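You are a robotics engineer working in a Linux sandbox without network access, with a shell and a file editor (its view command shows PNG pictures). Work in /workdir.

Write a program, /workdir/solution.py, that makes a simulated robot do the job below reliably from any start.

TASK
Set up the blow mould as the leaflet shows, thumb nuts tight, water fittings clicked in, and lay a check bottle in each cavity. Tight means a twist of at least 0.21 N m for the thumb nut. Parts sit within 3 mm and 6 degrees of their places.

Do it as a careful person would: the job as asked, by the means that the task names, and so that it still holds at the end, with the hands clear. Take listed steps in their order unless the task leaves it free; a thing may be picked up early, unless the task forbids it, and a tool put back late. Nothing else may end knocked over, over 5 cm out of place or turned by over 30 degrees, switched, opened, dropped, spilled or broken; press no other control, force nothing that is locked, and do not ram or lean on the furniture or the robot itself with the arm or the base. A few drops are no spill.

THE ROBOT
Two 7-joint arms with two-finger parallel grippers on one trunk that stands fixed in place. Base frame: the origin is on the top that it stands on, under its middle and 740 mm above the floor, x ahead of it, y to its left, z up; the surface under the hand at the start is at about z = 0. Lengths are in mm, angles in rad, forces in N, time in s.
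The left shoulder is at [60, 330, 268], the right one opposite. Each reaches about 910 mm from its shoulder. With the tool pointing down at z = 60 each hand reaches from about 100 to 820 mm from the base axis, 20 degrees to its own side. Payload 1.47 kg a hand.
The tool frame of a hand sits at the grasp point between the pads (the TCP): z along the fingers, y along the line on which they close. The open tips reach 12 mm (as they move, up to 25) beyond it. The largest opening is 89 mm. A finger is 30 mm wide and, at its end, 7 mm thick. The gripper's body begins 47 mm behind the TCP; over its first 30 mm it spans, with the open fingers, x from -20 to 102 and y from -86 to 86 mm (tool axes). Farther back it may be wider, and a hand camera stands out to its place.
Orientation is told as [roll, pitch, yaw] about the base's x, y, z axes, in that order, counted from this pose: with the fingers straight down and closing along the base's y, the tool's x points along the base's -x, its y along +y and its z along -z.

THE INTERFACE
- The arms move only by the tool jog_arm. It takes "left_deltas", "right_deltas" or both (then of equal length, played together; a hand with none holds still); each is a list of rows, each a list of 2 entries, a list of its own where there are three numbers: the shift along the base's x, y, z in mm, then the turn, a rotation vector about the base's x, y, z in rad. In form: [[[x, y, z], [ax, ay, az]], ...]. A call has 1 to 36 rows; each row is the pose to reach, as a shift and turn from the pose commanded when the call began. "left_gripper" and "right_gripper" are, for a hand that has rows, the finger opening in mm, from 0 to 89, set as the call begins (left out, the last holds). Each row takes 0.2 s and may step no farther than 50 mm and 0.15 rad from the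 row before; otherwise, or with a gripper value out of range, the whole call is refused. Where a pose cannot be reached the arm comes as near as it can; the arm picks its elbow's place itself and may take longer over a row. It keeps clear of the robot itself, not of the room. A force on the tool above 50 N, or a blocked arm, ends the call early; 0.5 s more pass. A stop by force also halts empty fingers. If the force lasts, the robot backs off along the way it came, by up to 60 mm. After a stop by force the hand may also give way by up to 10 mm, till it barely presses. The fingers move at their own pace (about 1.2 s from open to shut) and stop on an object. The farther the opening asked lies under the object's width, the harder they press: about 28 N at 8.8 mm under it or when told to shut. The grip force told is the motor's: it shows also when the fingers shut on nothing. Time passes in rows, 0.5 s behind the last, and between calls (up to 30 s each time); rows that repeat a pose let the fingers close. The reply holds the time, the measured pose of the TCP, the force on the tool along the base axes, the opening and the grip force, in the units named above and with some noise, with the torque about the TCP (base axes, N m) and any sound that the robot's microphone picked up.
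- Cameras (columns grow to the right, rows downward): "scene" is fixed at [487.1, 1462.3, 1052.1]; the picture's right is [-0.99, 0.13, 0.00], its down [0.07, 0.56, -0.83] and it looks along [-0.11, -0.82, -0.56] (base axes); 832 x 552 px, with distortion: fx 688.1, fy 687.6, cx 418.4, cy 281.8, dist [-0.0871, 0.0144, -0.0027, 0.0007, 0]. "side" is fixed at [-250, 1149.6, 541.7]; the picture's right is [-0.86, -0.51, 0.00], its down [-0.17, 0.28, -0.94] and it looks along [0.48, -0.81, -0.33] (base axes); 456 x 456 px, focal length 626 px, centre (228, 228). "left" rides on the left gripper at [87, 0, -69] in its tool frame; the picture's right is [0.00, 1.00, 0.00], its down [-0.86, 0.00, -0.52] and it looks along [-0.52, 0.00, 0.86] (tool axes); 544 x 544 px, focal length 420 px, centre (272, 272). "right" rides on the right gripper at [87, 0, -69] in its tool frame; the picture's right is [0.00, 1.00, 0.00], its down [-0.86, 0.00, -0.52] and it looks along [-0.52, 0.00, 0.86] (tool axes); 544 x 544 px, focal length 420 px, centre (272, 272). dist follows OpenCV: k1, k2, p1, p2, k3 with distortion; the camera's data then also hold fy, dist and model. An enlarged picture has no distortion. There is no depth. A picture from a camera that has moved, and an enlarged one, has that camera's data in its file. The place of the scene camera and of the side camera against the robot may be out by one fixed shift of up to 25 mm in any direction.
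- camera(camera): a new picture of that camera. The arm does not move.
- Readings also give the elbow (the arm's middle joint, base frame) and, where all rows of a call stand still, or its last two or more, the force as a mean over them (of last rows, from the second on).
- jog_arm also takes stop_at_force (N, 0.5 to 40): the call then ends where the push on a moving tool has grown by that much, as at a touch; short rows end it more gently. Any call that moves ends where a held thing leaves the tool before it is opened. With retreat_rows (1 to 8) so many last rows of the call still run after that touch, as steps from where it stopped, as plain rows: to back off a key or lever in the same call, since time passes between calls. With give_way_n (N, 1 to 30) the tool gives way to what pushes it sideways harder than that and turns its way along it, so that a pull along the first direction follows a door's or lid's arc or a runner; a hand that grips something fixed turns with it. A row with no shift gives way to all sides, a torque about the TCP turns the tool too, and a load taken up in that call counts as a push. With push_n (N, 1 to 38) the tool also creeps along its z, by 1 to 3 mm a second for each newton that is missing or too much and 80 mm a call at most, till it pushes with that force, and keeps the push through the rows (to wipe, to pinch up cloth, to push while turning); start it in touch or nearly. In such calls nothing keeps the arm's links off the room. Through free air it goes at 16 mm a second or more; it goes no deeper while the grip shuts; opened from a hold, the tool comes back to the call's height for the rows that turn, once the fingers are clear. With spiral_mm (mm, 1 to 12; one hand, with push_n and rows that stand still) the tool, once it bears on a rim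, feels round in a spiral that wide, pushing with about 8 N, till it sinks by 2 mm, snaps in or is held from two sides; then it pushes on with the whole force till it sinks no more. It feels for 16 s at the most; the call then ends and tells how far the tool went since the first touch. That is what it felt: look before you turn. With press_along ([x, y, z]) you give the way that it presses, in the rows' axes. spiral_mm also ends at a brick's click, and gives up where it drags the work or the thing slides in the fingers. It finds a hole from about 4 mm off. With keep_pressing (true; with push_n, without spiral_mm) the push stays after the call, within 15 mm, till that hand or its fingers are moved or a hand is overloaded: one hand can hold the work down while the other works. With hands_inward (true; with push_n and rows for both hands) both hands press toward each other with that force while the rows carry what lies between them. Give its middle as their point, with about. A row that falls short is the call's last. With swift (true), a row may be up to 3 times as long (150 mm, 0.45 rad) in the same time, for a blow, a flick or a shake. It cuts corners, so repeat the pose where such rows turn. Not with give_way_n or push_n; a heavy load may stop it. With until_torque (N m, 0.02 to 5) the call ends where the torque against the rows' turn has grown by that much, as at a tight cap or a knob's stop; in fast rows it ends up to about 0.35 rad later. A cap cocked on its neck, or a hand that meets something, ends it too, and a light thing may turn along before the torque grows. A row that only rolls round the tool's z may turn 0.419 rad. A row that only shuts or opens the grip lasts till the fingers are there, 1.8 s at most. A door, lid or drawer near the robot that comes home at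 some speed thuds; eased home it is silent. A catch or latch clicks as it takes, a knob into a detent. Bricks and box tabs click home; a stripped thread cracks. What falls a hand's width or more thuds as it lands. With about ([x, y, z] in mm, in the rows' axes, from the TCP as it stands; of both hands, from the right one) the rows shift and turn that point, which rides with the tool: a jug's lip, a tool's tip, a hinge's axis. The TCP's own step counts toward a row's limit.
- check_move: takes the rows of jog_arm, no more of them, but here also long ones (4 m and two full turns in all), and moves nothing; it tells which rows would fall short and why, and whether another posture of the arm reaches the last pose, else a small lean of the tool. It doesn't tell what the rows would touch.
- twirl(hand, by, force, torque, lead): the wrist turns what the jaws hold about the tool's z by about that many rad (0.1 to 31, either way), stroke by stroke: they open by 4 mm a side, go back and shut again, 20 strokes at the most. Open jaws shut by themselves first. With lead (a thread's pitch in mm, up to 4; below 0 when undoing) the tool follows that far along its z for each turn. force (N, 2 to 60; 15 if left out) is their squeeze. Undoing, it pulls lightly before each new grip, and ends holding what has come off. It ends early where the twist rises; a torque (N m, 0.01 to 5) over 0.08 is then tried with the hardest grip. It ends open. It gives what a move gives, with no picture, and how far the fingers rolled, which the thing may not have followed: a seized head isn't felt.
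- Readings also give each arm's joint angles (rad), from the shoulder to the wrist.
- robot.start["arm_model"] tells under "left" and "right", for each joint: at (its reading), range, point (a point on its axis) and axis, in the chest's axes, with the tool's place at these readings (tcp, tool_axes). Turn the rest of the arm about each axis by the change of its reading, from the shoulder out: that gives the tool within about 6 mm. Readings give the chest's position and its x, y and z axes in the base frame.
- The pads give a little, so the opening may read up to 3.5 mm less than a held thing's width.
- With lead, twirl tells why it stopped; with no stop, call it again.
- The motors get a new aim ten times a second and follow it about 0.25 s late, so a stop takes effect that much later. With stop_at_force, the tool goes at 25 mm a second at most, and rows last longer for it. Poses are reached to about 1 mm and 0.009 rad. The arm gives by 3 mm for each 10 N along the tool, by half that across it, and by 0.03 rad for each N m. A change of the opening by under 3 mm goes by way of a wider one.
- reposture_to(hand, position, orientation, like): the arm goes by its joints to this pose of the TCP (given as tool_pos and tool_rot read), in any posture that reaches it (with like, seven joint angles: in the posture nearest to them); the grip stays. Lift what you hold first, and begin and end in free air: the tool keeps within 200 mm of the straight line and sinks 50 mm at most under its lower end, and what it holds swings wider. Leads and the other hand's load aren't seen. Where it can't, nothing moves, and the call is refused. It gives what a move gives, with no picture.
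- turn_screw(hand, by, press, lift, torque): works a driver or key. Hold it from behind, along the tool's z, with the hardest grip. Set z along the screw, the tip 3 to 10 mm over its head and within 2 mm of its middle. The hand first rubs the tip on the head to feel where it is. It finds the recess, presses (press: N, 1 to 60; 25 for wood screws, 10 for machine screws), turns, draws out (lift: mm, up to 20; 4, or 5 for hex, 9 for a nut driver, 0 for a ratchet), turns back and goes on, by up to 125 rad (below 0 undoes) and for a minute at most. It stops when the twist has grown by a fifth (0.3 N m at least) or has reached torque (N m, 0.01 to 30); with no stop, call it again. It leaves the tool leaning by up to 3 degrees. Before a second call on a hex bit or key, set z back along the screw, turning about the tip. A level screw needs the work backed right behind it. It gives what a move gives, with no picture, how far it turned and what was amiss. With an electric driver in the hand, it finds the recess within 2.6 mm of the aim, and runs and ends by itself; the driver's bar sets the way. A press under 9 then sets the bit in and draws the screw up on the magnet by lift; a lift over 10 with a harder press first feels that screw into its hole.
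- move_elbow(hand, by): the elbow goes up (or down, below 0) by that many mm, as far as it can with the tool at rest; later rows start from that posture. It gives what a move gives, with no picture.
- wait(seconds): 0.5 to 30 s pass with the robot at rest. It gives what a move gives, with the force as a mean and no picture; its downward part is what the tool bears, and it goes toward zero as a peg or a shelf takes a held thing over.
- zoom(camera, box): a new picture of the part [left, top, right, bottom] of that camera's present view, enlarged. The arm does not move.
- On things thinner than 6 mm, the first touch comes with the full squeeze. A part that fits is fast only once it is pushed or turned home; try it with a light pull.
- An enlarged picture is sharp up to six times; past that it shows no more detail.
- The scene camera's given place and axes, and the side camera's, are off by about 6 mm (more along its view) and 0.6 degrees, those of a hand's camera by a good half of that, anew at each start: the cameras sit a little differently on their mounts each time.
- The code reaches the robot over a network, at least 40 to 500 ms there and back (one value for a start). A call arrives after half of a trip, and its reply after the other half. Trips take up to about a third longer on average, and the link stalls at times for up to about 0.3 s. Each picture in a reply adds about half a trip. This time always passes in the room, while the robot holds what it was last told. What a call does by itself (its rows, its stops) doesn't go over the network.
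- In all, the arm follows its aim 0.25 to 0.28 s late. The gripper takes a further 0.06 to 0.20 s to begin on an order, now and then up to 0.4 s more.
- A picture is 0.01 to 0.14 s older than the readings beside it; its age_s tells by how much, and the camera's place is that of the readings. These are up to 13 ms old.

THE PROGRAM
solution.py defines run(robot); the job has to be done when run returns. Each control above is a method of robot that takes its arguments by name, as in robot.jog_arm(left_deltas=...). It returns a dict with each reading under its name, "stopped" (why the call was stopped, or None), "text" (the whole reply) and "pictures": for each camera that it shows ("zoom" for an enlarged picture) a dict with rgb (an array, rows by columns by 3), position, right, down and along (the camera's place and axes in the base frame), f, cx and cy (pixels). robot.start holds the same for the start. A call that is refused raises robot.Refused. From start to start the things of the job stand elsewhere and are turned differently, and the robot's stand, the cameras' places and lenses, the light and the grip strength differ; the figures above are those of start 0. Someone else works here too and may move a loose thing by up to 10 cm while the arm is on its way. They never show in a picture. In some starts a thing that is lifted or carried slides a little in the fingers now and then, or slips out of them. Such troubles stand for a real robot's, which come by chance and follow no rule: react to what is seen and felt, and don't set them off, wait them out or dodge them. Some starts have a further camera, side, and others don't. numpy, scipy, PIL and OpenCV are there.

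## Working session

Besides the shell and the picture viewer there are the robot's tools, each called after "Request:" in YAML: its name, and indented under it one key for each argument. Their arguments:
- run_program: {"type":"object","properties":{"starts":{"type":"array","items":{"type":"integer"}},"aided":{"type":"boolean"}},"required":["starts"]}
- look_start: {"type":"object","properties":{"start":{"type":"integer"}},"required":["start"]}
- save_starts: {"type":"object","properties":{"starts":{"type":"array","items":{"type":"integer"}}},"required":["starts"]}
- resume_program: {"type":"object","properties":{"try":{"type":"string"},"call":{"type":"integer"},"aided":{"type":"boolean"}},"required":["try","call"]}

Start 0 reads:
t: 0.0
left_tool_pos: [351.1, 173.2, 332.7]
left_tool_rot: [0.0, 0.0, 0.0]
left_contact_force: [-0.3, 0.2, 0.8]
left_wrist_torque: [0.01, 0.02, 0.0]
left_finger_gap: 89.0
left_finger_force: 0.0
left_joint angles: [1.08, -0.569, -0.433, 2.204, -0.23, 1.466, -2.409]
left_elbow: [27.2, 447.7, 536.5]
right_tool_pos: [423.7, -186.8, 304.1]
right_tool_rot: [0.0, -0.002, 0.0]
right_contact_force: [-0.7, 0.4, -0.3]
right_wrist_torque: [-0.01, 0.01, 0.01]
right_finger_gap: 88.7
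right_finger_force: 0.0
right_joint angles: [1.443, -0.51, -0.859, 2.112, -0.386, 1.393, -2.417]
right_elbow: [84.4, -451.0, 542.8]
chest position: [0.0, 0.2, 268.1]
chest axes: [[1.0, 0.0, 0.0], [0.0, 1.0, 0.0], [0.0, 0.0, 1.0]]
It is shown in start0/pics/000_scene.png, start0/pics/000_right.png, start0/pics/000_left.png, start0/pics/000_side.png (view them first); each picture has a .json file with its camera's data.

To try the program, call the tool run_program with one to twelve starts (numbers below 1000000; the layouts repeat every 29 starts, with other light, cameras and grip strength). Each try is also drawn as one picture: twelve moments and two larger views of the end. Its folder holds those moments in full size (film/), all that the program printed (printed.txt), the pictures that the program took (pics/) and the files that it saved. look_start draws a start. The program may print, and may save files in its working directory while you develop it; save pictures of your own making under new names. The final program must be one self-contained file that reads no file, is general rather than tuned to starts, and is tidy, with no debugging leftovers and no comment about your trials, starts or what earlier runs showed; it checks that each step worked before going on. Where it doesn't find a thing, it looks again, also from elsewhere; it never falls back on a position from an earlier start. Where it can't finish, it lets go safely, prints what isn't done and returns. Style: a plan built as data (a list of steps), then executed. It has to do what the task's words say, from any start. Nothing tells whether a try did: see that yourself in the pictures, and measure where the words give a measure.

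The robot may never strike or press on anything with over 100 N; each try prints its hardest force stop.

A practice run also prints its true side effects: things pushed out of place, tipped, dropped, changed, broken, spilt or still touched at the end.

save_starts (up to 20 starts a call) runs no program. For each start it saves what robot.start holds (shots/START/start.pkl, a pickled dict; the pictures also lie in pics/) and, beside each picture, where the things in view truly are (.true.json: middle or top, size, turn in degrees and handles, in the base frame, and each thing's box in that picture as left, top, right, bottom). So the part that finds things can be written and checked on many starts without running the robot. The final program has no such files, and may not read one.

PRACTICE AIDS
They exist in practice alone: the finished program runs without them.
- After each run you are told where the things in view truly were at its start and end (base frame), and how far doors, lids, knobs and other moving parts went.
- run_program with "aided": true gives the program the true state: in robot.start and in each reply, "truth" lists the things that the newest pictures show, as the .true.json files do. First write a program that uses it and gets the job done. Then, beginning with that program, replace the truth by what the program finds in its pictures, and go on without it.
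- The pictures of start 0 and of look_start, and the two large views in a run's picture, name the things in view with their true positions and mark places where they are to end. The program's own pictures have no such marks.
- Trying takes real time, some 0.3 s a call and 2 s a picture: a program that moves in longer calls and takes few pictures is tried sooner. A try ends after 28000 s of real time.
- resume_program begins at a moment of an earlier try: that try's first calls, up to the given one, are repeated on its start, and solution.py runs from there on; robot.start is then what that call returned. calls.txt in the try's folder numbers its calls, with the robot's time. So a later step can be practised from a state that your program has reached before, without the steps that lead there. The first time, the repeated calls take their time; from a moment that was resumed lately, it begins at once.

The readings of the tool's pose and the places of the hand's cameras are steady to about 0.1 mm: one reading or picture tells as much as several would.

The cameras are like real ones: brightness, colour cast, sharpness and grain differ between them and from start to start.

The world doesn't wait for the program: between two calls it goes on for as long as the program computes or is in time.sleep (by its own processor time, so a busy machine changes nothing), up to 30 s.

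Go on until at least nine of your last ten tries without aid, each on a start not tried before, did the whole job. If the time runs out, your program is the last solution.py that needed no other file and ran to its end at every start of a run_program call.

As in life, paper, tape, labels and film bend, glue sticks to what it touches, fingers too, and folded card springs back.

```bash
cd /workdir; ls -laR . | head -50; cat start0/pics/*.json; nproc; free -g; python3 -c "import cv2, numpy, scipy; print(cv2.__version__, numpy.__version__, scipy.__version__)"; pip list 2>/dev/null
```

```text
.:
total 16
drwxr-xr-x  4 agent agent 4096 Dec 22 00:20 .
drwxr-xr-x 22 root  root  4096 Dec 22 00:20 ..
drwxr-xr-x  2 agent agent 4096 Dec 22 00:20 pics
drwxr-xr-x  3 agent agent 4096 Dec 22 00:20 start0

./pics:
total 8
drwxr-xr-x 2 agent agent 4096 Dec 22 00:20 .
drwxr-xr-x 4 agent agent 4096 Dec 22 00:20 ..

./start0:
total 12
drwxr-xr-x 3 agent agent 4096 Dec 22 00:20 .
drwxr-xr-x 4 agent agent 4096 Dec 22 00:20 ..
drwxr-xr-x 2 agent agent 4096 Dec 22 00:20 pics

./start0/pics:
total 1508
drwxr-xr-x 2 agent agent   4096 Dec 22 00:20 .
drwxr-xr-x 3 agent agent   4096 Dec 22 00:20 ..
-rw-r--r-- 1 agent agent    193 Jan  1  1970 000_left.json
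-rw-r--r-- 1 agent agent 356171 Jan  1  1970 000_left.png
-rw-r--r-- 1 agent agent    194 Jan  1  1970 000_right.json
-rw-r--r-- 1 agent agent 338808 Jan  1  1970 000_right.png
-rw-r--r-- 1 agent agent    275 Jan  1  1970 000_scene.json
-rw-r--r-- 1 agent agent 542952 Jan  1  1970 000_scene.png
-rw-r--r-- 1 agent agent    196 Jan  1  1970 000_side.json
-rw-r--r-- 1 agent agent 275557 Jan  1  1970 000_side.png
{"position": [264.0, 174.0, 402.1], "right": [-0.0019, 1.0, -0.0001], "down": [0.8552, 0.0017, 0.5182], "along": [0.5182, 0.0009, -0.8552], "f": 419.8, "cx": 272.0, "cy": 272.0, "age_s": 0.025}{"position": [335.9, -186.6, 373.9], "right": [-0.0011, 1.0, -0.0003], "down": [0.8546, 0.0011, 0.5193], "along": [0.5193, 0.0004, -0.8546], "f": 419.8, "cx": 272.0, "cy": 272.0, "age_s": 0.032}{"position": [487.1, 1462.3, 1052.1], "right": [-0.9919, 0.1269, 0.0], "down": [0.071, 0.5551, -0.8288], "along": [-0.1051, -0.8221, -0.5596], "f": 688.1, "cx": 418.4, "cy": 281.8, "fy": 687.6, "dist": [-0.0871, 0.0144, -0.0027, 0.0007, 0], "model": "radial", "age_s": 0.091}{"position": [-250.0, 1149.6, 541.7], "right": [-0.8585, -0.5129, 0.0], "down": [-0.17, 0.2845, -0.9435], "along": [0.4839, -0.8099, -0.3314], "f": 626.4, "cx": 228.0, "cy": 228.0, "age_s": 0.093}2
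               total        used        free      shared  buff/cache   available
Mem:               3           0           3           0           0           3
Swap:              0           0           0
4.12.0 2.3.5 1.16.1
```

View /workdir/start0/pics/000_scene.png

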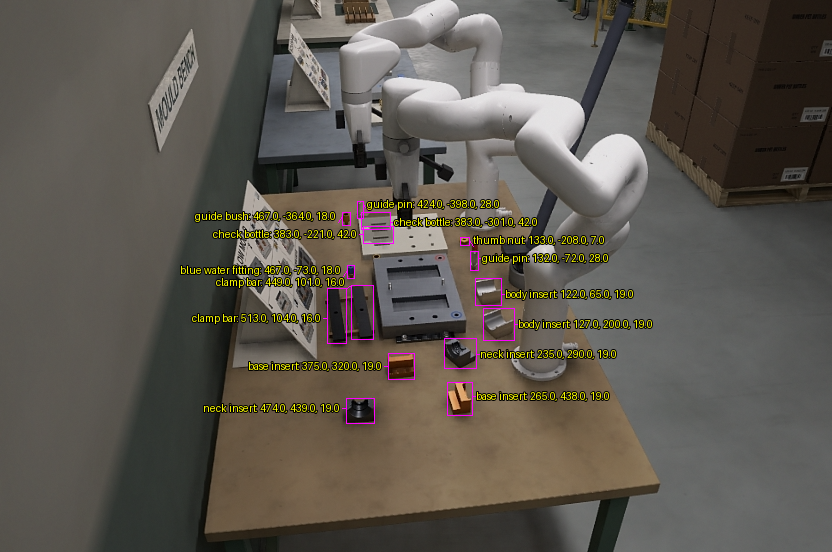

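View /workdir/start0/pics/000_right.png

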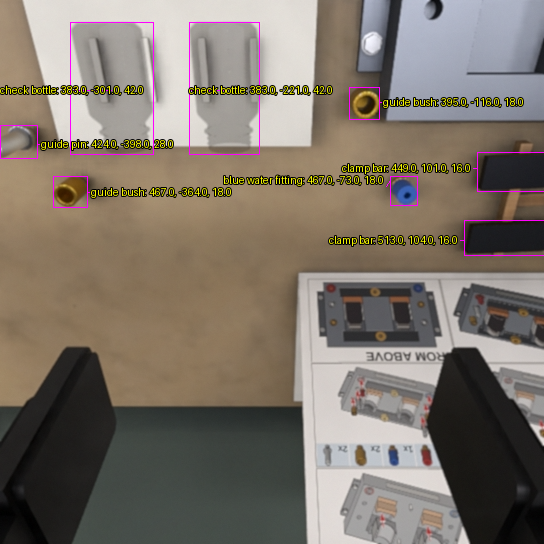

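View /workdir/start0/pics/000_left.png

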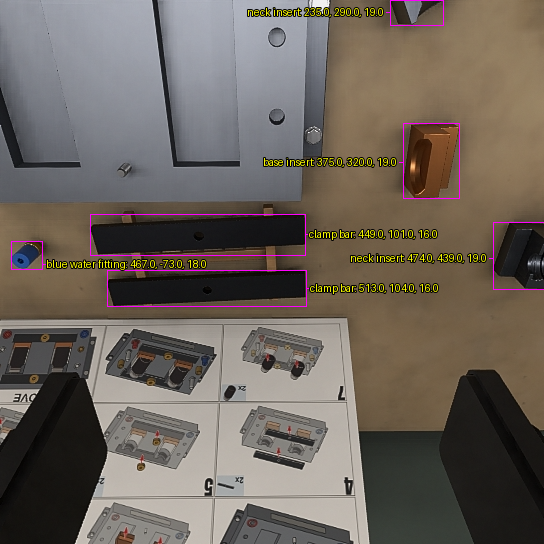

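View /workdir/start0/pics/000_side.png

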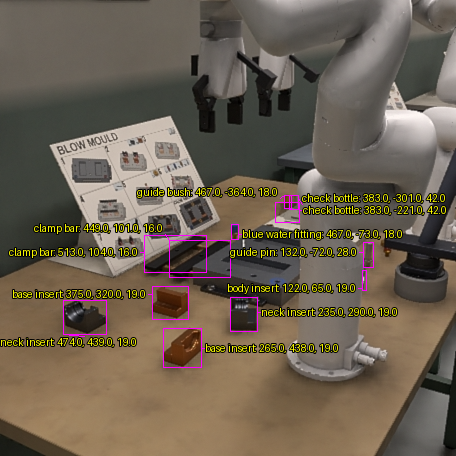

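Request:
save_starts:
  starts: [0,1,2,3,4,5,6,7,8,9,10,11,12,13,14,15,16,17,18,19]

```text
shots/0: start.pkl, pics/000_scene.true.json, pics/000_right.true.json, pics/000_left.true.json, pics/000_side.true.json
shots/1: start.pkl, pics/000_scene.true.json, pics/000_right.true.json, pics/000_left.true.json, pics/000_side.true.json
shots/2: start.pkl, pics/000_scene.true.json, pics/000_right.true.json, pics/000_left.true.json, pics/000_side.true.json
shots/3: start.pkl, pics/000_scene.true.json, pics/000_right.true.json, pics/000_left.true.json, pics/000_side.true.json
shots/4: start.pkl, pics/000_scene.true.json, pics/000_right.true.json, pics/000_left.true.json, pics/000_side.true.json
shots/5: start.pkl, pics/000_scene.true.json, pics/000_right.true.json, pics/000_left.true.json, pics/000_side.true.json
shots/6: start.pkl, pics/000_scene.true.json, pics/000_right.true.json, pics/000_left.true.json, pics/000_side.true.json
shots/7: start.pkl, pics/000_scene.true.json, pics/000_right.true.json, pics/000_left.true.json, pics/000_side.true.json
shots/8: start.pkl, pics/000_scene.true.json, pics/000_right.true.json, pics/000_left.true.json, pics/000_side.true.json
shots/9: start.pkl, pics/000_scene.true.json, pics/000_right.true.json, pics/000_left.true.json, pics/000_side.true.json
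shots/10: start.pkl, pics/000_scene.true.json, pics/000_right.true.json, pics/000_left.true.json, pics/000_side.true.json
shots/11: start.pkl, pics/000_scene.true.json, pics/000_right.true.json, pics/000_left.true.json, pics/000_side.true.json
shots/12: start.pkl, pics/000_scene.true.json, pics/000_right.true.json, pics/000_left.true.json, pics/000_side.true.json
shots/13: start.pkl, pics/000_scene.true.json, pics/000_right.true.json, pics/000_left.true.json, pics/000_side.true.json
shots/14: start.pkl, pics/000_scene.true.json, pics/000_right.true.json, pics/000_left.true.json, pics/000_side.true.json
shots/15: start.pkl, pics/000_scene.true.json, pics/000_right.true.json, pics/000_left.true.json, pics/000_side.true.json
shots/16: start.pkl, pics/000_scene.true.json, pics/000_right.true.json, pics/000_left.true.json, pics/000_side.true.json
shots/17: start.pkl, pics/000_scene.true.json, pics/000_right.true.json, pics/000_left.true.json, pics/000_side.true.json
shots/18: start.pkl, pics/000_scene.true.json, pics/000_right.true.json, pics/000_left.true.json, pics/000_side.true.json
shots/19: start.pkl, pics/000_scene.true.json, pics/000_right.true.json, pics/000_left.true.json, pics/000_side.true.json
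```

Request:
save_starts:
  starts: [20,21,22,23,24,25,26,27,28]

```text
shots/20: start.pkl, pics/000_scene.true.json, pics/000_right.true.json, pics/000_left.true.json, pics/000_side.true.json
shots/21: start.pkl, pics/000_scene.true.json, pics/000_right.true.json, pics/000_left.true.json, pics/000_side.true.json
shots/22: start.pkl, pics/000_scene.true.json, pics/000_right.true.json, pics/000_left.true.json, pics/000_side.true.json
shots/23: start.pkl, pics/000_scene.true.json, pics/000_right.true.json, pics/000_left.true.json, pics/000_side.true.json
shots/24: start.pkl, pics/000_scene.true.json, pics/000_right.true.json, pics/000_left.true.json, pics/000_side.true.json
shots/25: start.pkl, pics/000_scene.true.json, pics/000_right.true.json, pics/000_left.true.json, pics/000_side.true.json
shots/26: start.pkl, pics/000_scene.true.json, pics/000_right.true.json, pics/000_left.true.json, pics/000_side.true.json
shots/27: start.pkl, pics/000_scene.true.json, pics/000_right.true.json, pics/000_left.true.json, pics/000_side.true.json
shots/28: start.pkl, pics/000_scene.true.json, pics/000_right.true.json, pics/000_left.true.json, pics/000_side.true.json
```

```bash
cd /workdir; ls shots/0 shots/0/pics; cat shots/0/pics/000_scene.true.json; echo; cat shots/0/pics/000_left.true.json; python3 -c "
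import pickle
d=pickle.load(open('shots/0/start.pkl','rb'))
for k,v in d.items():
    if k=='pictures':
        for c,p in v.items(): print(c,{a:(b if a!='rgb' else b.shape) for a,b in p.items()})
    else: print(k,repr(v))
"
```

```text
shots/0:
pics
start.pkl

shots/0/pics:
000_left.json
000_left.png
000_left.true.json
000_right.json
000_right.png
000_right.true.json
000_scene.json
000_scene.png
000_scene.true.json
000_side.json
000_side.png
000_side.true.json
{"time_s": 0.0, "things": [{"name": "base insert", "centre": [375.0, 320.0, 19.0], "size": [56.0, 38.0, 38.0], "yaw": -179.0, "tilt": 0, "foot_top_z": [0.0, 38.0], "box": [388, 353, 414, 379]}, {"name": "base insert", "centre": [265.0, 438.0, 19.0], "size": [56.0, 38.0, 38.0], "yaw": 93.0, "tilt": 0, "foot_top_z": [0.0, 38.0], "box": [447, 382, 472, 415]}, {"name": "body insert", "centre": [122.0, 65.0, 19.0], "size": [56.0, 50.0, 38.0], "yaw": -82.0, "tilt": 0, "foot_top_z": [0.0, 38.0], "box": [475, 278, 501, 305]}, {"name": "body insert", "centre": [127.0, 200.0, 19.0], "size": [56.0, 50.0, 38.0], "yaw": -66.0, "tilt": 0, "foot_top_z": [0.0, 38.0], "box": [483, 308, 514, 340]}, {"name": "neck insert", "centre": [235.0, 290.0, 19.0], "size": [56.0, 47.0, 38.0], "yaw": 119.0, "tilt": 0, "foot_top_z": [0.0, 38.0], "box": [444, 338, 476, 368]}, {"name": "neck insert", "centre": [474.0, 439.0, 19.0], "size": [56.0, 47.0, 38.0], "yaw": 177.0, "tilt": 0, "foot_top_z": [0.0, 38.0], "box": [346, 398, 374, 423]}, {"name": "clamp bar", "centre": [449.0, 101.0, 16.0], "size": [210.0, 30.0, 8.0], "yaw": -87.0, "tilt": 0, "foot_top_z": [12.0, 20.0], "box": [351, 285, 373, 339]}, {"name": "guide pin", "centre": [132.0, -72.0, 28.0], "size": [20.0, 20.0, 55.0], "yaw": 15.0, "tilt": 0, "foot_top_z": [0.0, 55.0], "box": [470,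 251, 478, 270]}, {"name": "guide bush", "centre": [395.0, -116.0, 18.0], "size": [20.0, 20.0, 35.0], "yaw": 48.0, "tilt": 0, "foot_top_z": [0.0, 35.0]}, {"name": "check bottle", "centre": [383.0, -221.0, 42.0], "size": [47.0, 47.0, 85.0], "yaw": -90.0, "tilt": 90, "foot_top_z": [17.0, 66.0], "box": [363, 226, 393, 243]}, {"name": "clamp bar", "centre": [513.0, 104.0, 16.0], "size": [210.0, 30.0, 8.0], "yaw": -87.0, "tilt": 0, "foot_top_z": [12.0, 20.0], "box": [327, 288, 346, 343]}, {"name": "guide pin", "centre": [424.0, -398.0, 28.0], "size": [20.0, 20.0, 55.0], "yaw": 158.0, "tilt": 0, "foot_top_z": [0.0, 55.0], "box": [357, 201, 363, 218]}, {"name": "guide bush", "centre": [467.0, -364.0, 18.0], "size": [20.0, 20.0, 35.0], "yaw": -88.0, "tilt": 0, "foot_top_z": [0.0, 35.0], "box": [342, 212, 350, 225]}, {"name": "check bottle", "centre": [383.0, -301.0, 42.0], "size": [47.0, 47.0, 85.0], "yaw": -90.0, "tilt": 90, "foot_top_z": [17.0, 66.0], "box": [361, 212, 390, 229]}, {"name": "blue water fitting", "centre": [467.0, -73.0, 18.0], "size": [18.0, 18.0, 36.0], "yaw": 152.0, "tilt": 0, "foot_top_z": [0.0, 36.0], "box": [347, 265, 354, 278]}, {"name": "thumb nut", "centre": [133.0, -208.0, 7.0], "size": [28.0, 28.0, 14.0], "yaw": -129.0, "tilt": 0, "foot_top_z": [0.0, 14.0], "box": [460, 237, 469, 245]}]}
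{"time_s": 0.0, "things": [{"name": "base insert", "centre": [375.0, 320.0, 19.0], "size": [56.0, 38.0, 38.0], "yaw": -179.0, "tilt": 0, "foot_top_z": [0.0, 38.0], "box": [403, 123, 459, 198]}, {"name": "base insert", "centre": [265.0, 438.0, 19.0], "size": [56.0, 38.0, 38.0], "yaw": 93.0, "tilt": 0, "foot_top_z": [0.0, 38.0]}, {"name": "body insert", "centre": [122.0, 65.0, 19.0], "size": [56.0, 50.0, 38.0], "yaw": -82.0, "tilt": 0, "foot_top_z": [0.0, 38.0]}, {"name": "body insert", "centre": [127.0, 200.0, 19.0], "size": [56.0, 50.0, 38.0], "yaw": -66.0, "tilt": 0, "foot_top_z": [0.0, 38.0]}, {"name": "neck insert", "centre": [235.0, 290.0, 19.0], "size": [56.0, 47.0, 38.0], "yaw": 119.0, "tilt": 0, "foot_top_z": [0.0, 38.0], "box": [390, 0, 443, 25]}, {"name": "neck insert", "centre": [474.0, 439.0, 19.0], "size": [56.0, 47.0, 38.0], "yaw": 177.0, "tilt": 0, "foot_top_z": [0.0, 38.0], "box": [493, 222, 544, 289]}, {"name": "clamp bar", "centre": [449.0, 101.0, 16.0], "size": [210.0, 30.0, 8.0], "yaw": -87.0, "tilt": 0, "foot_top_z": [12.0, 20.0], "box": [90, 214, 305, 255]}, {"name": "guide pin", "centre": [132.0, -72.0, 28.0], "size": [20.0, 20.0, 55.0], "yaw": 15.0, "tilt": 0, "foot_top_z": [0.0, 55.0]}, {"name": "guide bush", "centre": [395.0, -116.0, 18.0], "size": [20.0, 20.0, 35.0], "yaw": 48.0, "tilt": 0, "foot_top_z": [0.0, 35.0]}, {"name": "check bottle", "centre": [383.0, -221.0, 42.0], "size": [47.0, 47.0, 85.0], "yaw": -90.0, "tilt": 90, "foot_top_z": [17.0, 66.0]}, {"name": "clamp bar", "centre": [513.0, 104.0, 16.0], "size": [210.0, 30.0, 8.0], "yaw": -87.0, "tilt": 0, "foot_top_z": [12.0, 20.0], "box": [107, 270, 306, 306]}, {"name": "guide pin", "centre": [424.0, -398.0, 28.0], "size": [20.0, 20.0, 55.0], "yaw": 158.0, "tilt": 0, "foot_top_z": [0.0, 55.0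]}, {"name": "guide bush", "centre": [467.0, -364.0, 18.0], "size": [20.0, 20.0, 35.0], "yaw": -88.0, "tilt": 0, "foot_top_z": [0.0, 35.0]}, {"name": "check bottle", "centre": [383.0, -301.0, 42.0], "size": [47.0, 47.0, 85.0], "yaw": -90.0, "tilt": 90, "foot_top_z": [17.0, 66.0]}, {"name": "blue water fitting", "centre": [467.0, -73.0, 18.0], "size": [18.0, 18.0, 36.0], "yaw": 152.0, "tilt": 0, "foot_top_z": [0.0, 36.0], "box": [11, 241, 42, 269]}, {"name": "thumb nut", "centre": [133.0, -208.0, 7.0], "size": [28.0, 28.0, 14.0], "yaw": -129.0, "tilt": 0, "foot_top_z": [0.0, 14.0]}]}stopped None
text 't: 0.0\nleft_tool_pos: [351.1, 173.2, 332.7]\nleft_tool_rot: [0.0, 0.0, 0.0]\nleft_contact_force: [-0.3, 0.2, 0.8]\nleft_wrist_torque: [0.01, 0.02, 0.0]\nleft_finger_gap: 89.0\nleft_finger_force: 0.0\nleft_joint angles: [1.08, -0.569, -0.433, 2.204, -0.23, 1.466, -2.409]\nleft_elbow: [27.2, 447.7, 536.5]\nright_tool_pos: [423.7, -186.8, 304.1]\nright_tool_rot: [0.0, -0.002, 0.0]\nright_contact_force: [-0.7, 0.4, -0.3]\nright_wrist_torque: [-0.01, 0.01, 0.01]\nright_finger_gap: 88.7\nright_finger_force: 0.0\nright_joint angles: [1.443, -0.51, -0.859, 2.112, -0.386, 1.393, -2.417]\nright_elbow: [84.4, -451.0, 542.8]\nchest position: [0.0, 0.2, 268.1]\nchest axes: [[1.0, 0.0, 0.0], [0.0, 1.0, 0.0], [0.0, 0.0, 1.0]]'
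t 0.0
left_tool_pos [351.1, 173.2, 332.7]
left_tool_rot [0.0, 0.0, 0.0]
left_contact_force [-0.3, 0.2, 0.8]
left_wrist_torque [0.01, 0.02, 0.0]
left_finger_gap 89.0
left_finger_force 0.0
left_joint angles [1.08, -0.569, -0.433, 2.204, -0.23, 1.466, -2.409]
left_elbow [27.2, 447.7, 536.5]
right_tool_pos [423.7, -186.8, 304.1]
right_tool_rot [0.0, -0.002, 0.0]
right_contact_force [-0.7, 0.4, -0.3]
right_wrist_torque [-0.01, 0.01, 0.01]
right_finger_gap 88.7
right_finger_force 0.0
right_joint angles [1.443, -0.51, -0.859, 2.112, -0.386, 1.393, -2.417]
right_elbow [84.4, -451.0, 542.8]
chest position [0.0, 0.2, 268.1]
chest axes [[1.0, 0.0, 0.0], [0.0, 1.0, 0.0], [0.0, 0.0, 1.0]]
scene {'position': array([ 487.1, 1462.3, 1052.1]), 'right': array([-0.9919,  0.1269,  0.    ]), 'down': array([ 0.071 ,  0.5551, -0.8288]), 'along': array([-0.1051, -0.8221, -0.5596]), 'f': 688.1, 'cx': 418.4, 'cy': 281.8, 'fy': 687.6, 'dist': array([-0.0871,  0.0144, -0.0027,  0.0007,  0.    ]), 'model': 'radial', 'age_s': 0.091, 'rgb': (552, 832, 3)}
right {'position': array([ 335.9, -186.6,  373.9]), 'right': array([-1.1e-03,  1.0e+00, -3.0e-04]), 'down': array([0.8546, 0.0011, 0.5193]), 'along': array([ 5.193e-01,  4.000e-04, -8.546e-01]), 'f': 419.8, 'cx': 272.0, 'cy': 272.0, 'age_s': 0.032, 'rgb': (544, 544, 3)}
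left {'position': array([264. , 174. , 402.1]), 'right': array([-1.9e-03,  1.0e+00, -1.0e-04]), 'down': array([0.8552, 0.0017, 0.5182]), 'along': array([ 0.5182,  0.0009, -0.8552]), 'f': 419.8, 'cx': 272.0, 'cy': 272.0, 'age_s': 0.025, 'rgb': (544, 544, 3)}
side {'position': array([-250. , 1149.6,  541.7]), 'right': array([-0.8585, -0.5129,  0.    ]), 'down': array([-0.17  ,  0.2845, -0.9435]), 'along': array([ 0.4839, -0.8099, -0.3314]), 'f': 626.4, 'cx': 228.0, 'cy': 228.0, 'age_s': 0.093, 'rgb': (456, 456, 3)}
arm_model {'left': {'at': [1.08001, -0.5695, -0.43319, 2.20487, -0.22951, 1.4659, -2.40838], 'range': [[-3.05433, 3.05433], [-2.02458, 2.05949], [-3.05433, 3.05433], [-0.05236, 3.15905], [-3.05433, 3.05433], [-1.65806, 3.10669], [-3.05433, 3.05433]], 'point': [[60.0, 330.0, 0.0], [60.0, 330.0, 0.0], [-14.4, 469.3, 246.8], [23.9, 444.3, 272.5], [294.7, 224.2, 311.7], [294.7, 224.2, 311.7], [351.1, 173.3, 214.7]], 'axis': [[0.0, 0.0, -1.0], [0.882, 0.4713, 0.0], [0.2541, -0.4755, -0.8422], [0.634, 0.7395, -0.2263], [-0.739, 0.6655, 0.1047], [0.6692, 0.7431, 0.0], [0.0, 0.0, 1.0]], 'slides': [False, False, False, False, False, False, False], 'tcp': [351.1, 173.3, 64.9], 'tool_axes': [[-1.0, -0.0001, 0.0], [-0.0001, 1.0, 0.0], [0.0, 0.0, -1.0]]}, 'right': {'at': [1.44356, -0.50929, -0.858, 2.11167, -0.38519, 1.39295, -2.41658], 'range': [[-3.05433, 3.05433], [-2.02458, 2.05949], [-3.05433, 3.05433], [-0.05236, 3.15905], [-3.05433, 3.05433], [-1.65806, 3.10669], [-3.05433, 3.05433]], 'point': [[60.0, -330.0, 0.0], [60.0, -330.0, 0.0], [41.9, -471.7, 255.9], [85.1, -447.0, 272.6], [366.3, -237.0, 283.0], [366.3, -237.0, 283.0], [423.4, -186.7, 186.0]], 'axis': [[0.0, 0.0, 1.0], [-0.9919, 0.127, 0.0], [-0.0619, -0.4836, 0.8731], [-0.5648, 0.7382, 0.3689], [0.7374, 0.6521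, -0.1762], [-0.6626, 0.7489, -0.0011], [0.0012, -0.0004, -1.0]], 'slides': [False, False, False, False, False, False, False], 'tcp': [423.6, -186.7, 36.2], 'tool_axes': [[-1.0, 0.0007, -0.0012], [0.0007, 1.0, -0.0004], [0.0012, -0.0004, -1.0]]}}
```

```bash
cd /workdir; mkdir -p dev v; cat > dev/truth.py <<'E'
import json,glob,pickle,sys
def truth(s):
    th=[]
    for f in sorted(glob.glob(f'/workdir/shots/{s}/pics/*.true.json')):
        for t in json.load(open(f))['things']:
            if not any(t['name']==u['name'] and t.get('centre')==u.get('centre') for u in th): th.append(t)
    return th
if __name__=='__main__':
    for s in sys.argv[1:]:
        d=pickle.load(open(f'/workdir/shots/{s}/start.pkl','rb'))
        print('==',s,list(d['pictures']),d['left_tool_pos'],d['right_tool_pos'],d['chest position'],d['pictures']['scene']['position'])
        for t in sorted(truth(s),key=lambda t:t['name']):
            print('  ',{k:v for k,v in t.items() if k!='box'})
E
python3 dev/truth.py 0 1 2 | cut -c1-200
python3 - <<'E'
import pickle,numpy as np,cv2
for s in range(29):
    d=pickle.load(open(f'/workdir/shots/{s}/start.pkl','rb'))
    print(s,list(d['pictures']),d['left_tool_pos'],d['right_tool_pos'],d['left_tool_rot'],d['pictures']['scene']['position'],d['pictures']['left']['f'],d['pictures']['right']['f'],d['pictures']['left']['rgb'].shape,d['arm_model']['left']['point'][0],d['chest position'])
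ims=[]
for s in range(12):
    d=pickle.load(open(f'/workdir/shots/{s}/start.pkl','rb'))
    ims.append(cv2.resize(d['pictures']['scene']['rgb'][:,:,::-1],(624,414),interpolation=cv2.INTER_AREA))
cv2.imwrite('/workdir/v/a.png',np.vstack([np.hstack(ims[i*3:i*3+3]) for i in range(4)]))
E
```

```text
== 0 ['scene', 'right', 'left', 'side'] [351.1, 173.2, 332.7] [423.7, -186.8, 304.1] [0.0, 0.2, 268.1] [ 487.1 1462.3 1052.1]
   {'name': 'base insert', 'centre': [375.0, 320.0, 19.0], 'size': [56.0, 38.0, 38.0], 'yaw': -179.0, 'tilt': 0, 'foot_top_z': [0.0, 38.0]}
   {'name': 'base insert', 'centre': [265.0, 438.0, 19.0], 'size': [56.0, 38.0, 38.0], 'yaw': 93.0, 'tilt': 0, 'foot_top_z': [0.0, 38.0]}
   {'name': 'blue water fitting', 'centre': [467.0, -73.0, 18.0], 'size': [18.0, 18.0, 36.0], 'yaw': 152.0, 'tilt': 0, 'foot_top_z': [0.0, 36.0]}
   {'name': 'body insert', 'centre': [122.0, 65.0, 19.0], 'size': [56.0, 50.0, 38.0], 'yaw': -82.0, 'tilt': 0, 'foot_top_z': [0.0, 38.0]}
   {'name': 'body insert', 'centre': [127.0, 200.0, 19.0], 'size': [56.0, 50.0, 38.0], 'yaw': -66.0, 'tilt': 0, 'foot_top_z': [0.0, 38.0]}
   {'name': 'check bottle', 'centre': [383.0, -221.0, 42.0], 'size': [47.0, 47.0, 85.0], 'yaw': -90.0, 'tilt': 90, 'foot_top_z': [17.0, 66.0]}
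   {'name': 'check bottle', 'centre': [383.0, -301.0, 42.0], 'size': [47.0, 47.0, 85.0], 'yaw': -90.0, 'tilt': 90, 'foot_top_z': [17.0, 66.0]}
   {'name': 'clamp bar', 'centre': [449.0, 101.0, 16.0], 'size': [210.0, 30.0, 8.0], 'yaw': -87.0, 'tilt': 0, 'foot_top_z': [12.0, 20.0]}
   {'name': 'clamp bar', 'centre': [513.0, 104.0, 16.0], 'size': [210.0, 30.0, 8.0], 'yaw': -87.0, 'tilt': 0, 'foot_top_z': [12.0, 20.0]}
   {'name': 'guide bush', 'centre': [395.0, -116.0, 18.0], 'size': [20.0, 20.0, 35.0], 'yaw': 48.0, 'tilt': 0, 'foot_top_z': [0.0, 35.0]}
   {'name': 'guide bush', 'centre': [467.0, -364.0, 18.0], 'size': [20.0, 20.0, 35.0], 'yaw': -88.0, 'tilt': 0, 'foot_top_z': [0.0, 35.0]}
   {'name': 'guide pin', 'centre': [132.0, -72.0, 28.0], 'size': [20.0, 20.0, 55.0], 'yaw': 15.0, 'tilt': 0, 'foot_top_z': [0.0, 55.0]}
   {'name': 'guide pin', 'centre': [424.0, -398.0, 28.0], 'size': [20.0, 20.0, 55.0], 'yaw': 158.0, 'tilt': 0, 'foot_top_z': [0.0, 55.0]}
   {'name': 'neck insert', 'centre': [235.0, 290.0, 19.0], 'size': [56.0, 47.0, 38.0], 'yaw': 119.0, 'tilt': 0, 'foot_top_z': [0.0, 38.0]}
   {'name': 'neck insert', 'centre': [474.0, 439.0, 19.0], 'size': [56.0, 47.0, 38.0], 'yaw': 177.0, 'tilt': 0, 'foot_top_z': [0.0, 38.0]}
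   {'name': 'thumb nut', 'centre': [133.0, -208.0, 7.0], 'size': [28.0, 28.0, 14.0], 'yaw': -129.0, 'tilt': 0, 'foot_top_z': [0.0, 14.0]}
== 1 ['scene', 'right', 'left', 'side'] [377.1, 105.0, 368.1] [360.7, -152.5, 315.4] [0.0, -0.1, 268.1] [627.4 699.4 714.2]
   {'name': 'base insert', 'centre': [452.0, 396.0, 19.0], 'size': [56.0, 38.0, 38.0], 'yaw': 45.0, 'tilt': 0, 'foot_top_z': [0.0, 38.0]}
   {'name': 'base insert', 'centre': [380.0, 302.0, 19.0], 'size': [56.0, 38.0, 38.0], 'yaw': 118.0, 'tilt': 0, 'foot_top_z': [0.0, 38.0]}
   {'name': 'blue water fitting', 'centre': [469.0, -332.0, 18.0], 'size': [18.0, 18.0, 36.0], 'yaw': 60.0, 'tilt': 0, 'foot_top_z': [0.0, 36.0]}
   {'name': 'body insert', 'centre': [160.0, 204.0, 19.0], 'size': [56.0, 50.0, 38.0], 'yaw': -33.0, 'tilt': 0, 'foot_top_z': [0.0, 38.0]}
   {'name': 'body insert', 'centre': [183.0, 464.0, 19.0], 'size': [56.0, 50.0, 38.0], 'yaw': -95.0, 'tilt': 0, 'foot_top_z': [0.0, 38.0]}
   {'name': 'check bottle', 'centre': [383.0, -221.0, 42.0], 'size': [47.0, 47.0, 85.0], 'yaw': -90.0, 'tilt': 90, 'foot_top_z': [17.0, 66.0]}
   {'name': 'check bottle', 'centre': [383.0, -301.0, 42.0], 'size': [47.0, 47.0, 85.0], 'yaw': -90.0, 'tilt': 90, 'foot_top_z': [17.0, 66.0]}
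   {'name': 'clamp bar', 'centre': [451.0, 127.0, 16.0], 'size': [210.0, 30.0, 8.0], 'yaw': -86.0, 'tilt': 0, 'foot_top_z': [12.0, 20.0]}
   {'name': 'clamp bar', 'centre': [515.0, 131.0, 16.0], 'size': [210.0, 30.0, 8.0], 'yaw': -86.0, 'tilt': 0, 'foot_top_z': [12.0, 20.0]}
   {'name': 'guide bush', 'centre': [88.0, -185.0, 18.0], 'size': [20.0, 20.0, 35.0], 'yaw': -99.0, 'tilt': 0, 'foot_top_z': [0.0, 35.0]}
   {'name': 'guide bush', 'centre': [178.0, -453.0, 18.0], 'size': [20.0, 20.0, 35.0], 'yaw': -144.0, 'tilt': 0, 'foot_top_z': [0.0, 35.0]}
   {'name': 'guide pin', 'centre': [43.0, -203.0, 28.0], 'size': [20.0, 20.0, 55.0], 'yaw': -101.0, 'tilt': 0, 'foot_top_z': [0.0, 55.0]}
   {'name': 'guide pin', 'centre': [130.0, -36.0, 28.0], 'size': [20.0, 20.0, 55.0], 'yaw': 72.0, 'tilt': 0, 'foot_top_z': [0.0, 55.0]}
   {'name': 'neck insert', 'centre': [364.0, 394.0, 19.0], 'size': [56.0, 47.0, 38.0], 'yaw': -142.0, 'tilt': 0, 'foot_top_z': [0.0, 38.0]}
   {'name': 'neck insert', 'centre': [235.0, 299.0, 19.0], 'size': [56.0, 47.0, 38.0], 'yaw': -119.0, 'tilt': 0, 'foot_top_z': [0.0, 38.0]}
   {'name': 'thumb nut', 'centre': [483.0, -26.0, 7.0], 'size': [28.0, 28.0, 14.0], 'yaw': -124.0, 'tilt': 0, 'foot_top_z': [0.0, 14.0]}
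== 2 ['scene', 'right', 'left', 'side'] [462.7, -0.6, 281.4] [385.6, -511.9, 317.5] [0.0, -0.1, 268.0] [ 5.000e-01 -9.728e+02  8.010e+02]
   {'name': 'base insert', 'centre': [322.0, 279.0, 19.0], 'size': [56.0, 38.0, 38.0], 'yaw': 147.0, 'tilt': 0, 'foot_top_z': [0.0, 38.0]}
   {'name': 'base insert', 'centre': [252.0, 139.0, 19.0], 'size': [56.0, 38.0, 38.0], 'yaw': -29.0, 'tilt': 0, 'foot_top_z': [0.0, 38.0]}
   {'name': 'blue water fitting', 'centre': [399.0, -649.0, 18.0], 'size': [18.0, 18.0, 36.0], 'yaw': 13.0, 'tilt': 0, 'foot_top_z': [0.0, 36.0]}
   {'name': 'body insert', 'centre': [406.0, 86.0, 19.0], 'size': [56.0, 50.0, 38.0], 'yaw': -86.0, 'tilt': 0, 'foot_top_z': [0.0, 38.0]}
   {'name': 'body insert', 'centre': [503.0, 69.0, 19.0], 'size': [56.0, 50.0, 38.0], 'yaw': 45.0, 'tilt': 0, 'foot_top_z': [0.0, 38.0]}
   {'name': 'check bottle', 'centre': [383.0, -421.0, 42.0], 'size': [47.0, 47.0, 85.0], 'yaw': -90.0, 'tilt': 90, 'foot_top_z': [17.0, 66.0]}
   {'name': 'check bottle', 'centre': [383.0, -501.0, 42.0], 'size': [47.0, 47.0, 85.0], 'yaw': -90.0, 'tilt': 90, 'foot_top_z': [17.0, 66.0]}
   {'name': 'clamp bar', 'centre': [456.0, -116.0, 16.0], 'size': [210.0, 30.0, 8.0], 'yaw': -90.0, 'tilt': 0, 'foot_top_z': [12.0, 20.0]}
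   {'name': 'clamp bar', 'centre': [520.0, -116.0, 16.0], 'size': [210.0, 30.0, 8.0], 'yaw': -90.0, 'tilt': 0, 'foot_top_z': [12.0, 20.0]}
   {'name': 'guide bush', 'centre': [345.0, -596.0, 18.0], 'size': [20.0, 20.0, 35.0], 'yaw': -119.0, 'tilt': 0, 'foot_top_z': [0.0, 35.0]}
   {'name': 'guide bush', 'centre': [465.0, -357.0, 18.0], 'size': [20.0, 20.0, 35.0], 'yaw': 110.0, 'tilt': 0, 'foot_top_z': [0.0, 35.0]}
   {'name': 'guide pin', 'centre': [498.0, -488.0, 28.0], 'size': [20.0, 20.0, 55.0], 'yaw': -114.0, 'tilt': 0, 'foot_top_z': [0.0, 55.0]}
   {'name': 'guide pin', 'centre': [524.0, -364.0, 28.0], 'size': [20.0, 20.0, 55.0], 'yaw': -123.0, 'tilt': 0, 'foot_top_z': [0.0, 55.0]}
   {'name': 'neck insert', 'centre': [110.0, 147.0, 19.0], 'size': [56.0, 47.0, 38.0], 'yaw': 44.0, 'tilt': 0, 'foot_top_z': [0.0, 38.0]}
   {'name': 'neck insert', 'centre': [558.0, 252.0, 19.0], 'size': [56.0, 47.0, 38.0], 'yaw': -63.0, 'tilt': 0, 'foot_top_z': [0.0, 38.0]}
   {'name': 'thumb nut', 'centre': [198.0, -587.0, 7.0], 'size': [28.0, 28.0, 14.0], 'yaw': -15.0, 'tilt': 0, 'foot_top_z': [0.0, 14.0]}
0 ['scene', 'right', 'left', 'side'] [351.1, 173.2, 332.7] [423.7, -186.8, 304.1] [0.0, 0.0, 0.0] [ 487.1 1462.3 1052.1] 419.8 419.8 (544, 544, 3) [60.0, 330.0, 0.0] [0.0, 0.2, 268.1]
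1 ['scene', 'right', 'left', 'side'] [377.1, 105.0, 368.1] [360.7, -152.5, 315.4] [0.0, 0.0, 0.0] [627.4 699.4 714.2] 419.8 419.8 (544, 544, 3) [60.0, 330.0, 0.0] [0.0, -0.1, 268.1]
2 ['scene', 'right', 'left', 'side'] [462.7, -0.6, 281.4] [385.6, -511.9, 317.5] [0.0, 0.0, 0.0] [ 5.000e-01 -9.728e+02  8.010e+02] 419.8 419.8 (544, 544, 3) [60.0, 330.0, 0.0] [0.0, -0.1, 268.0]
3 ['scene', 'right', 'left', 'side'] [494.6, -21.1, 325.4] [549.5, -330.0, 325.1] [0.0, 0.0, 0.0] [ 627.1 -922.4  812.6] 419.8 419.8 (544, 544, 3) [60.0, 330.0, 0.0] [0.1, 0.0, 268.2]
4 ['scene', 'right', 'left', 'side'] [382.0, 86.4, 321.6] [405.6, -222.5, 279.6] [0.0, 0.0, 0.0] [664.8 716.6 683.8] 419.8 419.8 (544, 544, 3) [60.0, 330.0, 0.0] [-0.1, 0.1, 268.1]
5 ['scene', 'right', 'left', 'side'] [360.5, 153.0, 337.4] [342.7, -189.5, 337.0] [0.0, 0.0, 0.0] [ 619.4 -682.8  689.7] 419.8 419.8 (544, 544, 3) [60.0, 330.0, 0.0] [-0.2, -0.1, 268.0]
6 ['scene', 'right', 'left', 'side'] [462.8, -6.2, 307.2] [405.6, -496.4, 265.1] [0.0, 0.0, 0.0] [504.6 560.9 921.8] 419.8 419.8 (544, 544, 3) [60.0, 330.0, 0.0] [0.1, 0.1, 268.1]
7 ['scene', 'right', 'left', 'side'] [389.3, 39.8, 309.1] [443.2, -462.9, 267.8] [0.0, 0.0, 0.0] [ -148.6 -1308.9   829.1] 419.8 419.8 (544, 544, 3) [60.0, 330.0, 0.0] [0.0, -0.1, 268.0]
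8 ['scene', 'right', 'left', 'side'] [462.9, -3.6, 266.8] [68.4, -730.3, 312.4] [0.0, 0.0, -0.001] [-76.7 200.1 982.2] 419.8 419.8 (544, 544, 3) [60.0, 330.0, 0.0] [-0.0, -0.0, 268.0]
9 ['scene', 'right', 'left', 'side'] [387.5, 56.4, 333.7] [463.5, -362.2, 280.2] [0.0, 0.0, 0.0] [469.2 666.2 681.5] 419.8 419.8 (544, 544, 3) [60.0, 330.0, 0.0] [0.0, -0.1, 268.3]
10 ['scene', 'right', 'left', 'side'] [405.8, 222.4, 312.8] [445.9, -124.3, 288.8] [0.0, -0.002, 0.0] [ 651.5 -577.3  837.1] 419.8 419.8 (544, 544, 3) [60.0, 330.0, 0.0] [-0.1, -0.1, 268.0]
11 ['scene', 'right', 'left', 'side'] [316.9, 45.3, 367.9] [438.1, -308.8, 279.9] [0.0, 0.0, 0.0] [590.9 837.2 928.2] 419.8 419.8 (544, 544, 3) [60.0, 330.0, 0.0] [-0.0, 0.0, 268.1]
12 ['scene', 'right', 'left', 'side'] [462.7, 10.9, 269.2] [220.6, -696.9, 273.6] [0.0, 0.0, 0.0] [ 623.  -917.2  760.3] 419.8 419.8 (544, 544, 3) [60.0, 330.0, 0.0] [0.0, -0.1, 267.9]
13 ['scene', 'right', 'left', 'side'] [228.7, 693.5, 332.2] [665.2, -330.0, 216.2] [0.0, 0.0, 0.0] [413.4 881.5 983.4] 419.8 419.8 (544, 544, 3) [60.0, 330.0, 0.0] [0.2, 0.1, 267.9]
14 ['scene', 'right', 'left', 'side'] [388.8, 47.9, 297.4] [477.4, -397.2, 267.8] [0.0, 0.0, 0.0] [217.6 750.1 750.3] 419.8 419.8 (544, 544, 3) [60.0, 330.0, 0.0] [0.0, -0.2, 268.3]
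15 ['scene', 'right', 'left', 'side'] [405.3, 223.8, 297.1] [383.5, -79.4, 327.4] [0.0, -0.002, 0.0] [ 649.7 -671.4  701.3] 419.8 419.8 (544, 544, 3) [60.0, 330.0, 0.0] [-0.1, 0.0, 267.9]
16 ['scene', 'right', 'left', 'side'] [353.8, 298.2, 360.3] [665.1, -329.8, 216.2] [0.0, 0.0, 0.0] [562.5 902.8 763.8] 419.8 419.8 (544, 544, 3) [60.0, 330.0, 0.0] [0.1, -0.1, 267.9]
17 ['scene', 'right', 'left', 'side'] [353.0, 534.8, 355.1] [455.6, 81.4, 266.2] [0.0, 0.0, 0.0] [  10.6 1022.   680.6] 419.8 419.8 (544, 544, 3) [60.0, 330.0, 0.0] [0.0, 0.1, 267.9]
18 ['scene', 'right', 'left', 'side'] [418.8, 452.9, 297.2] [462.9, 8.3, 328.9] [0.0, 0.0, 0.0] [ 655.2 -363.4  841.5] 419.8 419.8 (544, 544, 3) [60.0, 330.0, 0.0] [-0.1, 0.0, 267.8]
19 ['scene', 'right', 'left', 'side'] [388.2, -50.4, 289.9] [390.9, -409.9, 290.1] [0.0, 0.0, 0.0] [  620.8 -1109.7   991.8] 419.8 419.8 (544, 544, 3) [60.0, 330.0, 0.0] [-0.0, -0.0, 267.8]
20 ['scene', 'right', 'left', 'side'] [385.1, -69.7, 338.6] [455.5, -478.5, 286.3] [0.0, 0.0, 0.0] [594.2 337.9 860.9] 419.8 419.8 (544, 544, 3) [60.0, 330.0, 0.0] [0.2, -0.1, 268.1]
21 ['scene', 'right', 'left', 'side'] [476.7, 134.5, 288.6] [367.8, -134.3, 334.7] [0.0, 0.0, 0.0] [404.3 724.7 814. ] 419.8 419.8 (544, 544, 3) [60.0, 330.0, 0.0] [0.1, 0.2, 267.9]
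22 ['scene', 'right', 'left', 'side'] [374.7, 113.9, 349.9] [385.3, -256.1, 283.5] [0.0, 0.0, 0.0] [229.6 851.3 760.6] 419.8 419.8 (544, 544, 3) [60.0, 330.0, 0.0] [0.1, -0.2, 268.0]
23 ['scene', 'right', 'left', 'side'] [462.4, 20.8, 296.8] [374.8, -379.3, 345.4] [0.0, 0.0, 0.0] [ 578.6 -924.6  628.1] 419.8 419.8 (544, 544, 3) [60.0, 330.0, 0.0] [0.0, -0.1, 268.0]
24 ['scene', 'right', 'left', 'side'] [433.2, 474.4, 271.7] [462.8, 9.9, 321.3] [0.0, 0.0, 0.0] [658.6 607.2 947.2] 419.8 419.8 (544, 544, 3) [60.0, 330.0, 0.0] [0.1, -0.0, 268.0]
25 ['scene', 'right', 'left', 'side'] [462.3, -22.8, 325.9] [475.5, -397.4, 300.4] [0.0, 0.0, 0.0] [598.7 596.2 778.2] 419.8 419.8 (544, 544, 3) [60.0, 330.0, 0.0] [-0.0, -0.1, 268.0]
26 ['scene', 'right', 'left', 'side'] [462.7, -10.0, 279.6] [485.8, -363.3, 286.5] [0.0, 0.0, 0.0] [ 182.2 -830.2  871.7] 419.8 419.8 (544, 544, 3) [60.0, 330.0, 0.0] [-0.1, 0.0, 268.0]
27 ['scene', 'right', 'left', 'side'] [379.0, 516.8, 341.7] [387.1, 59.9, 320.2] [0.0, 0.0, 0.0] [ 500.9 -643.3  719.2] 419.8 419.8 (544, 544, 3) [60.0, 330.0, 0.0] [-0.1, -0.1, 267.9]
28 ['scene', 'right', 'left', 'side'] [392.8, 244.7, 344.3] [428.0, -175.5, 302.2] [0.0, 0.0, 0.0] [285.4 865.2 705.9] 419.8 419.8 (544, 544, 3) [60.0, 330.0, 0.0] [0.1, -0.1, 268.1]
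```

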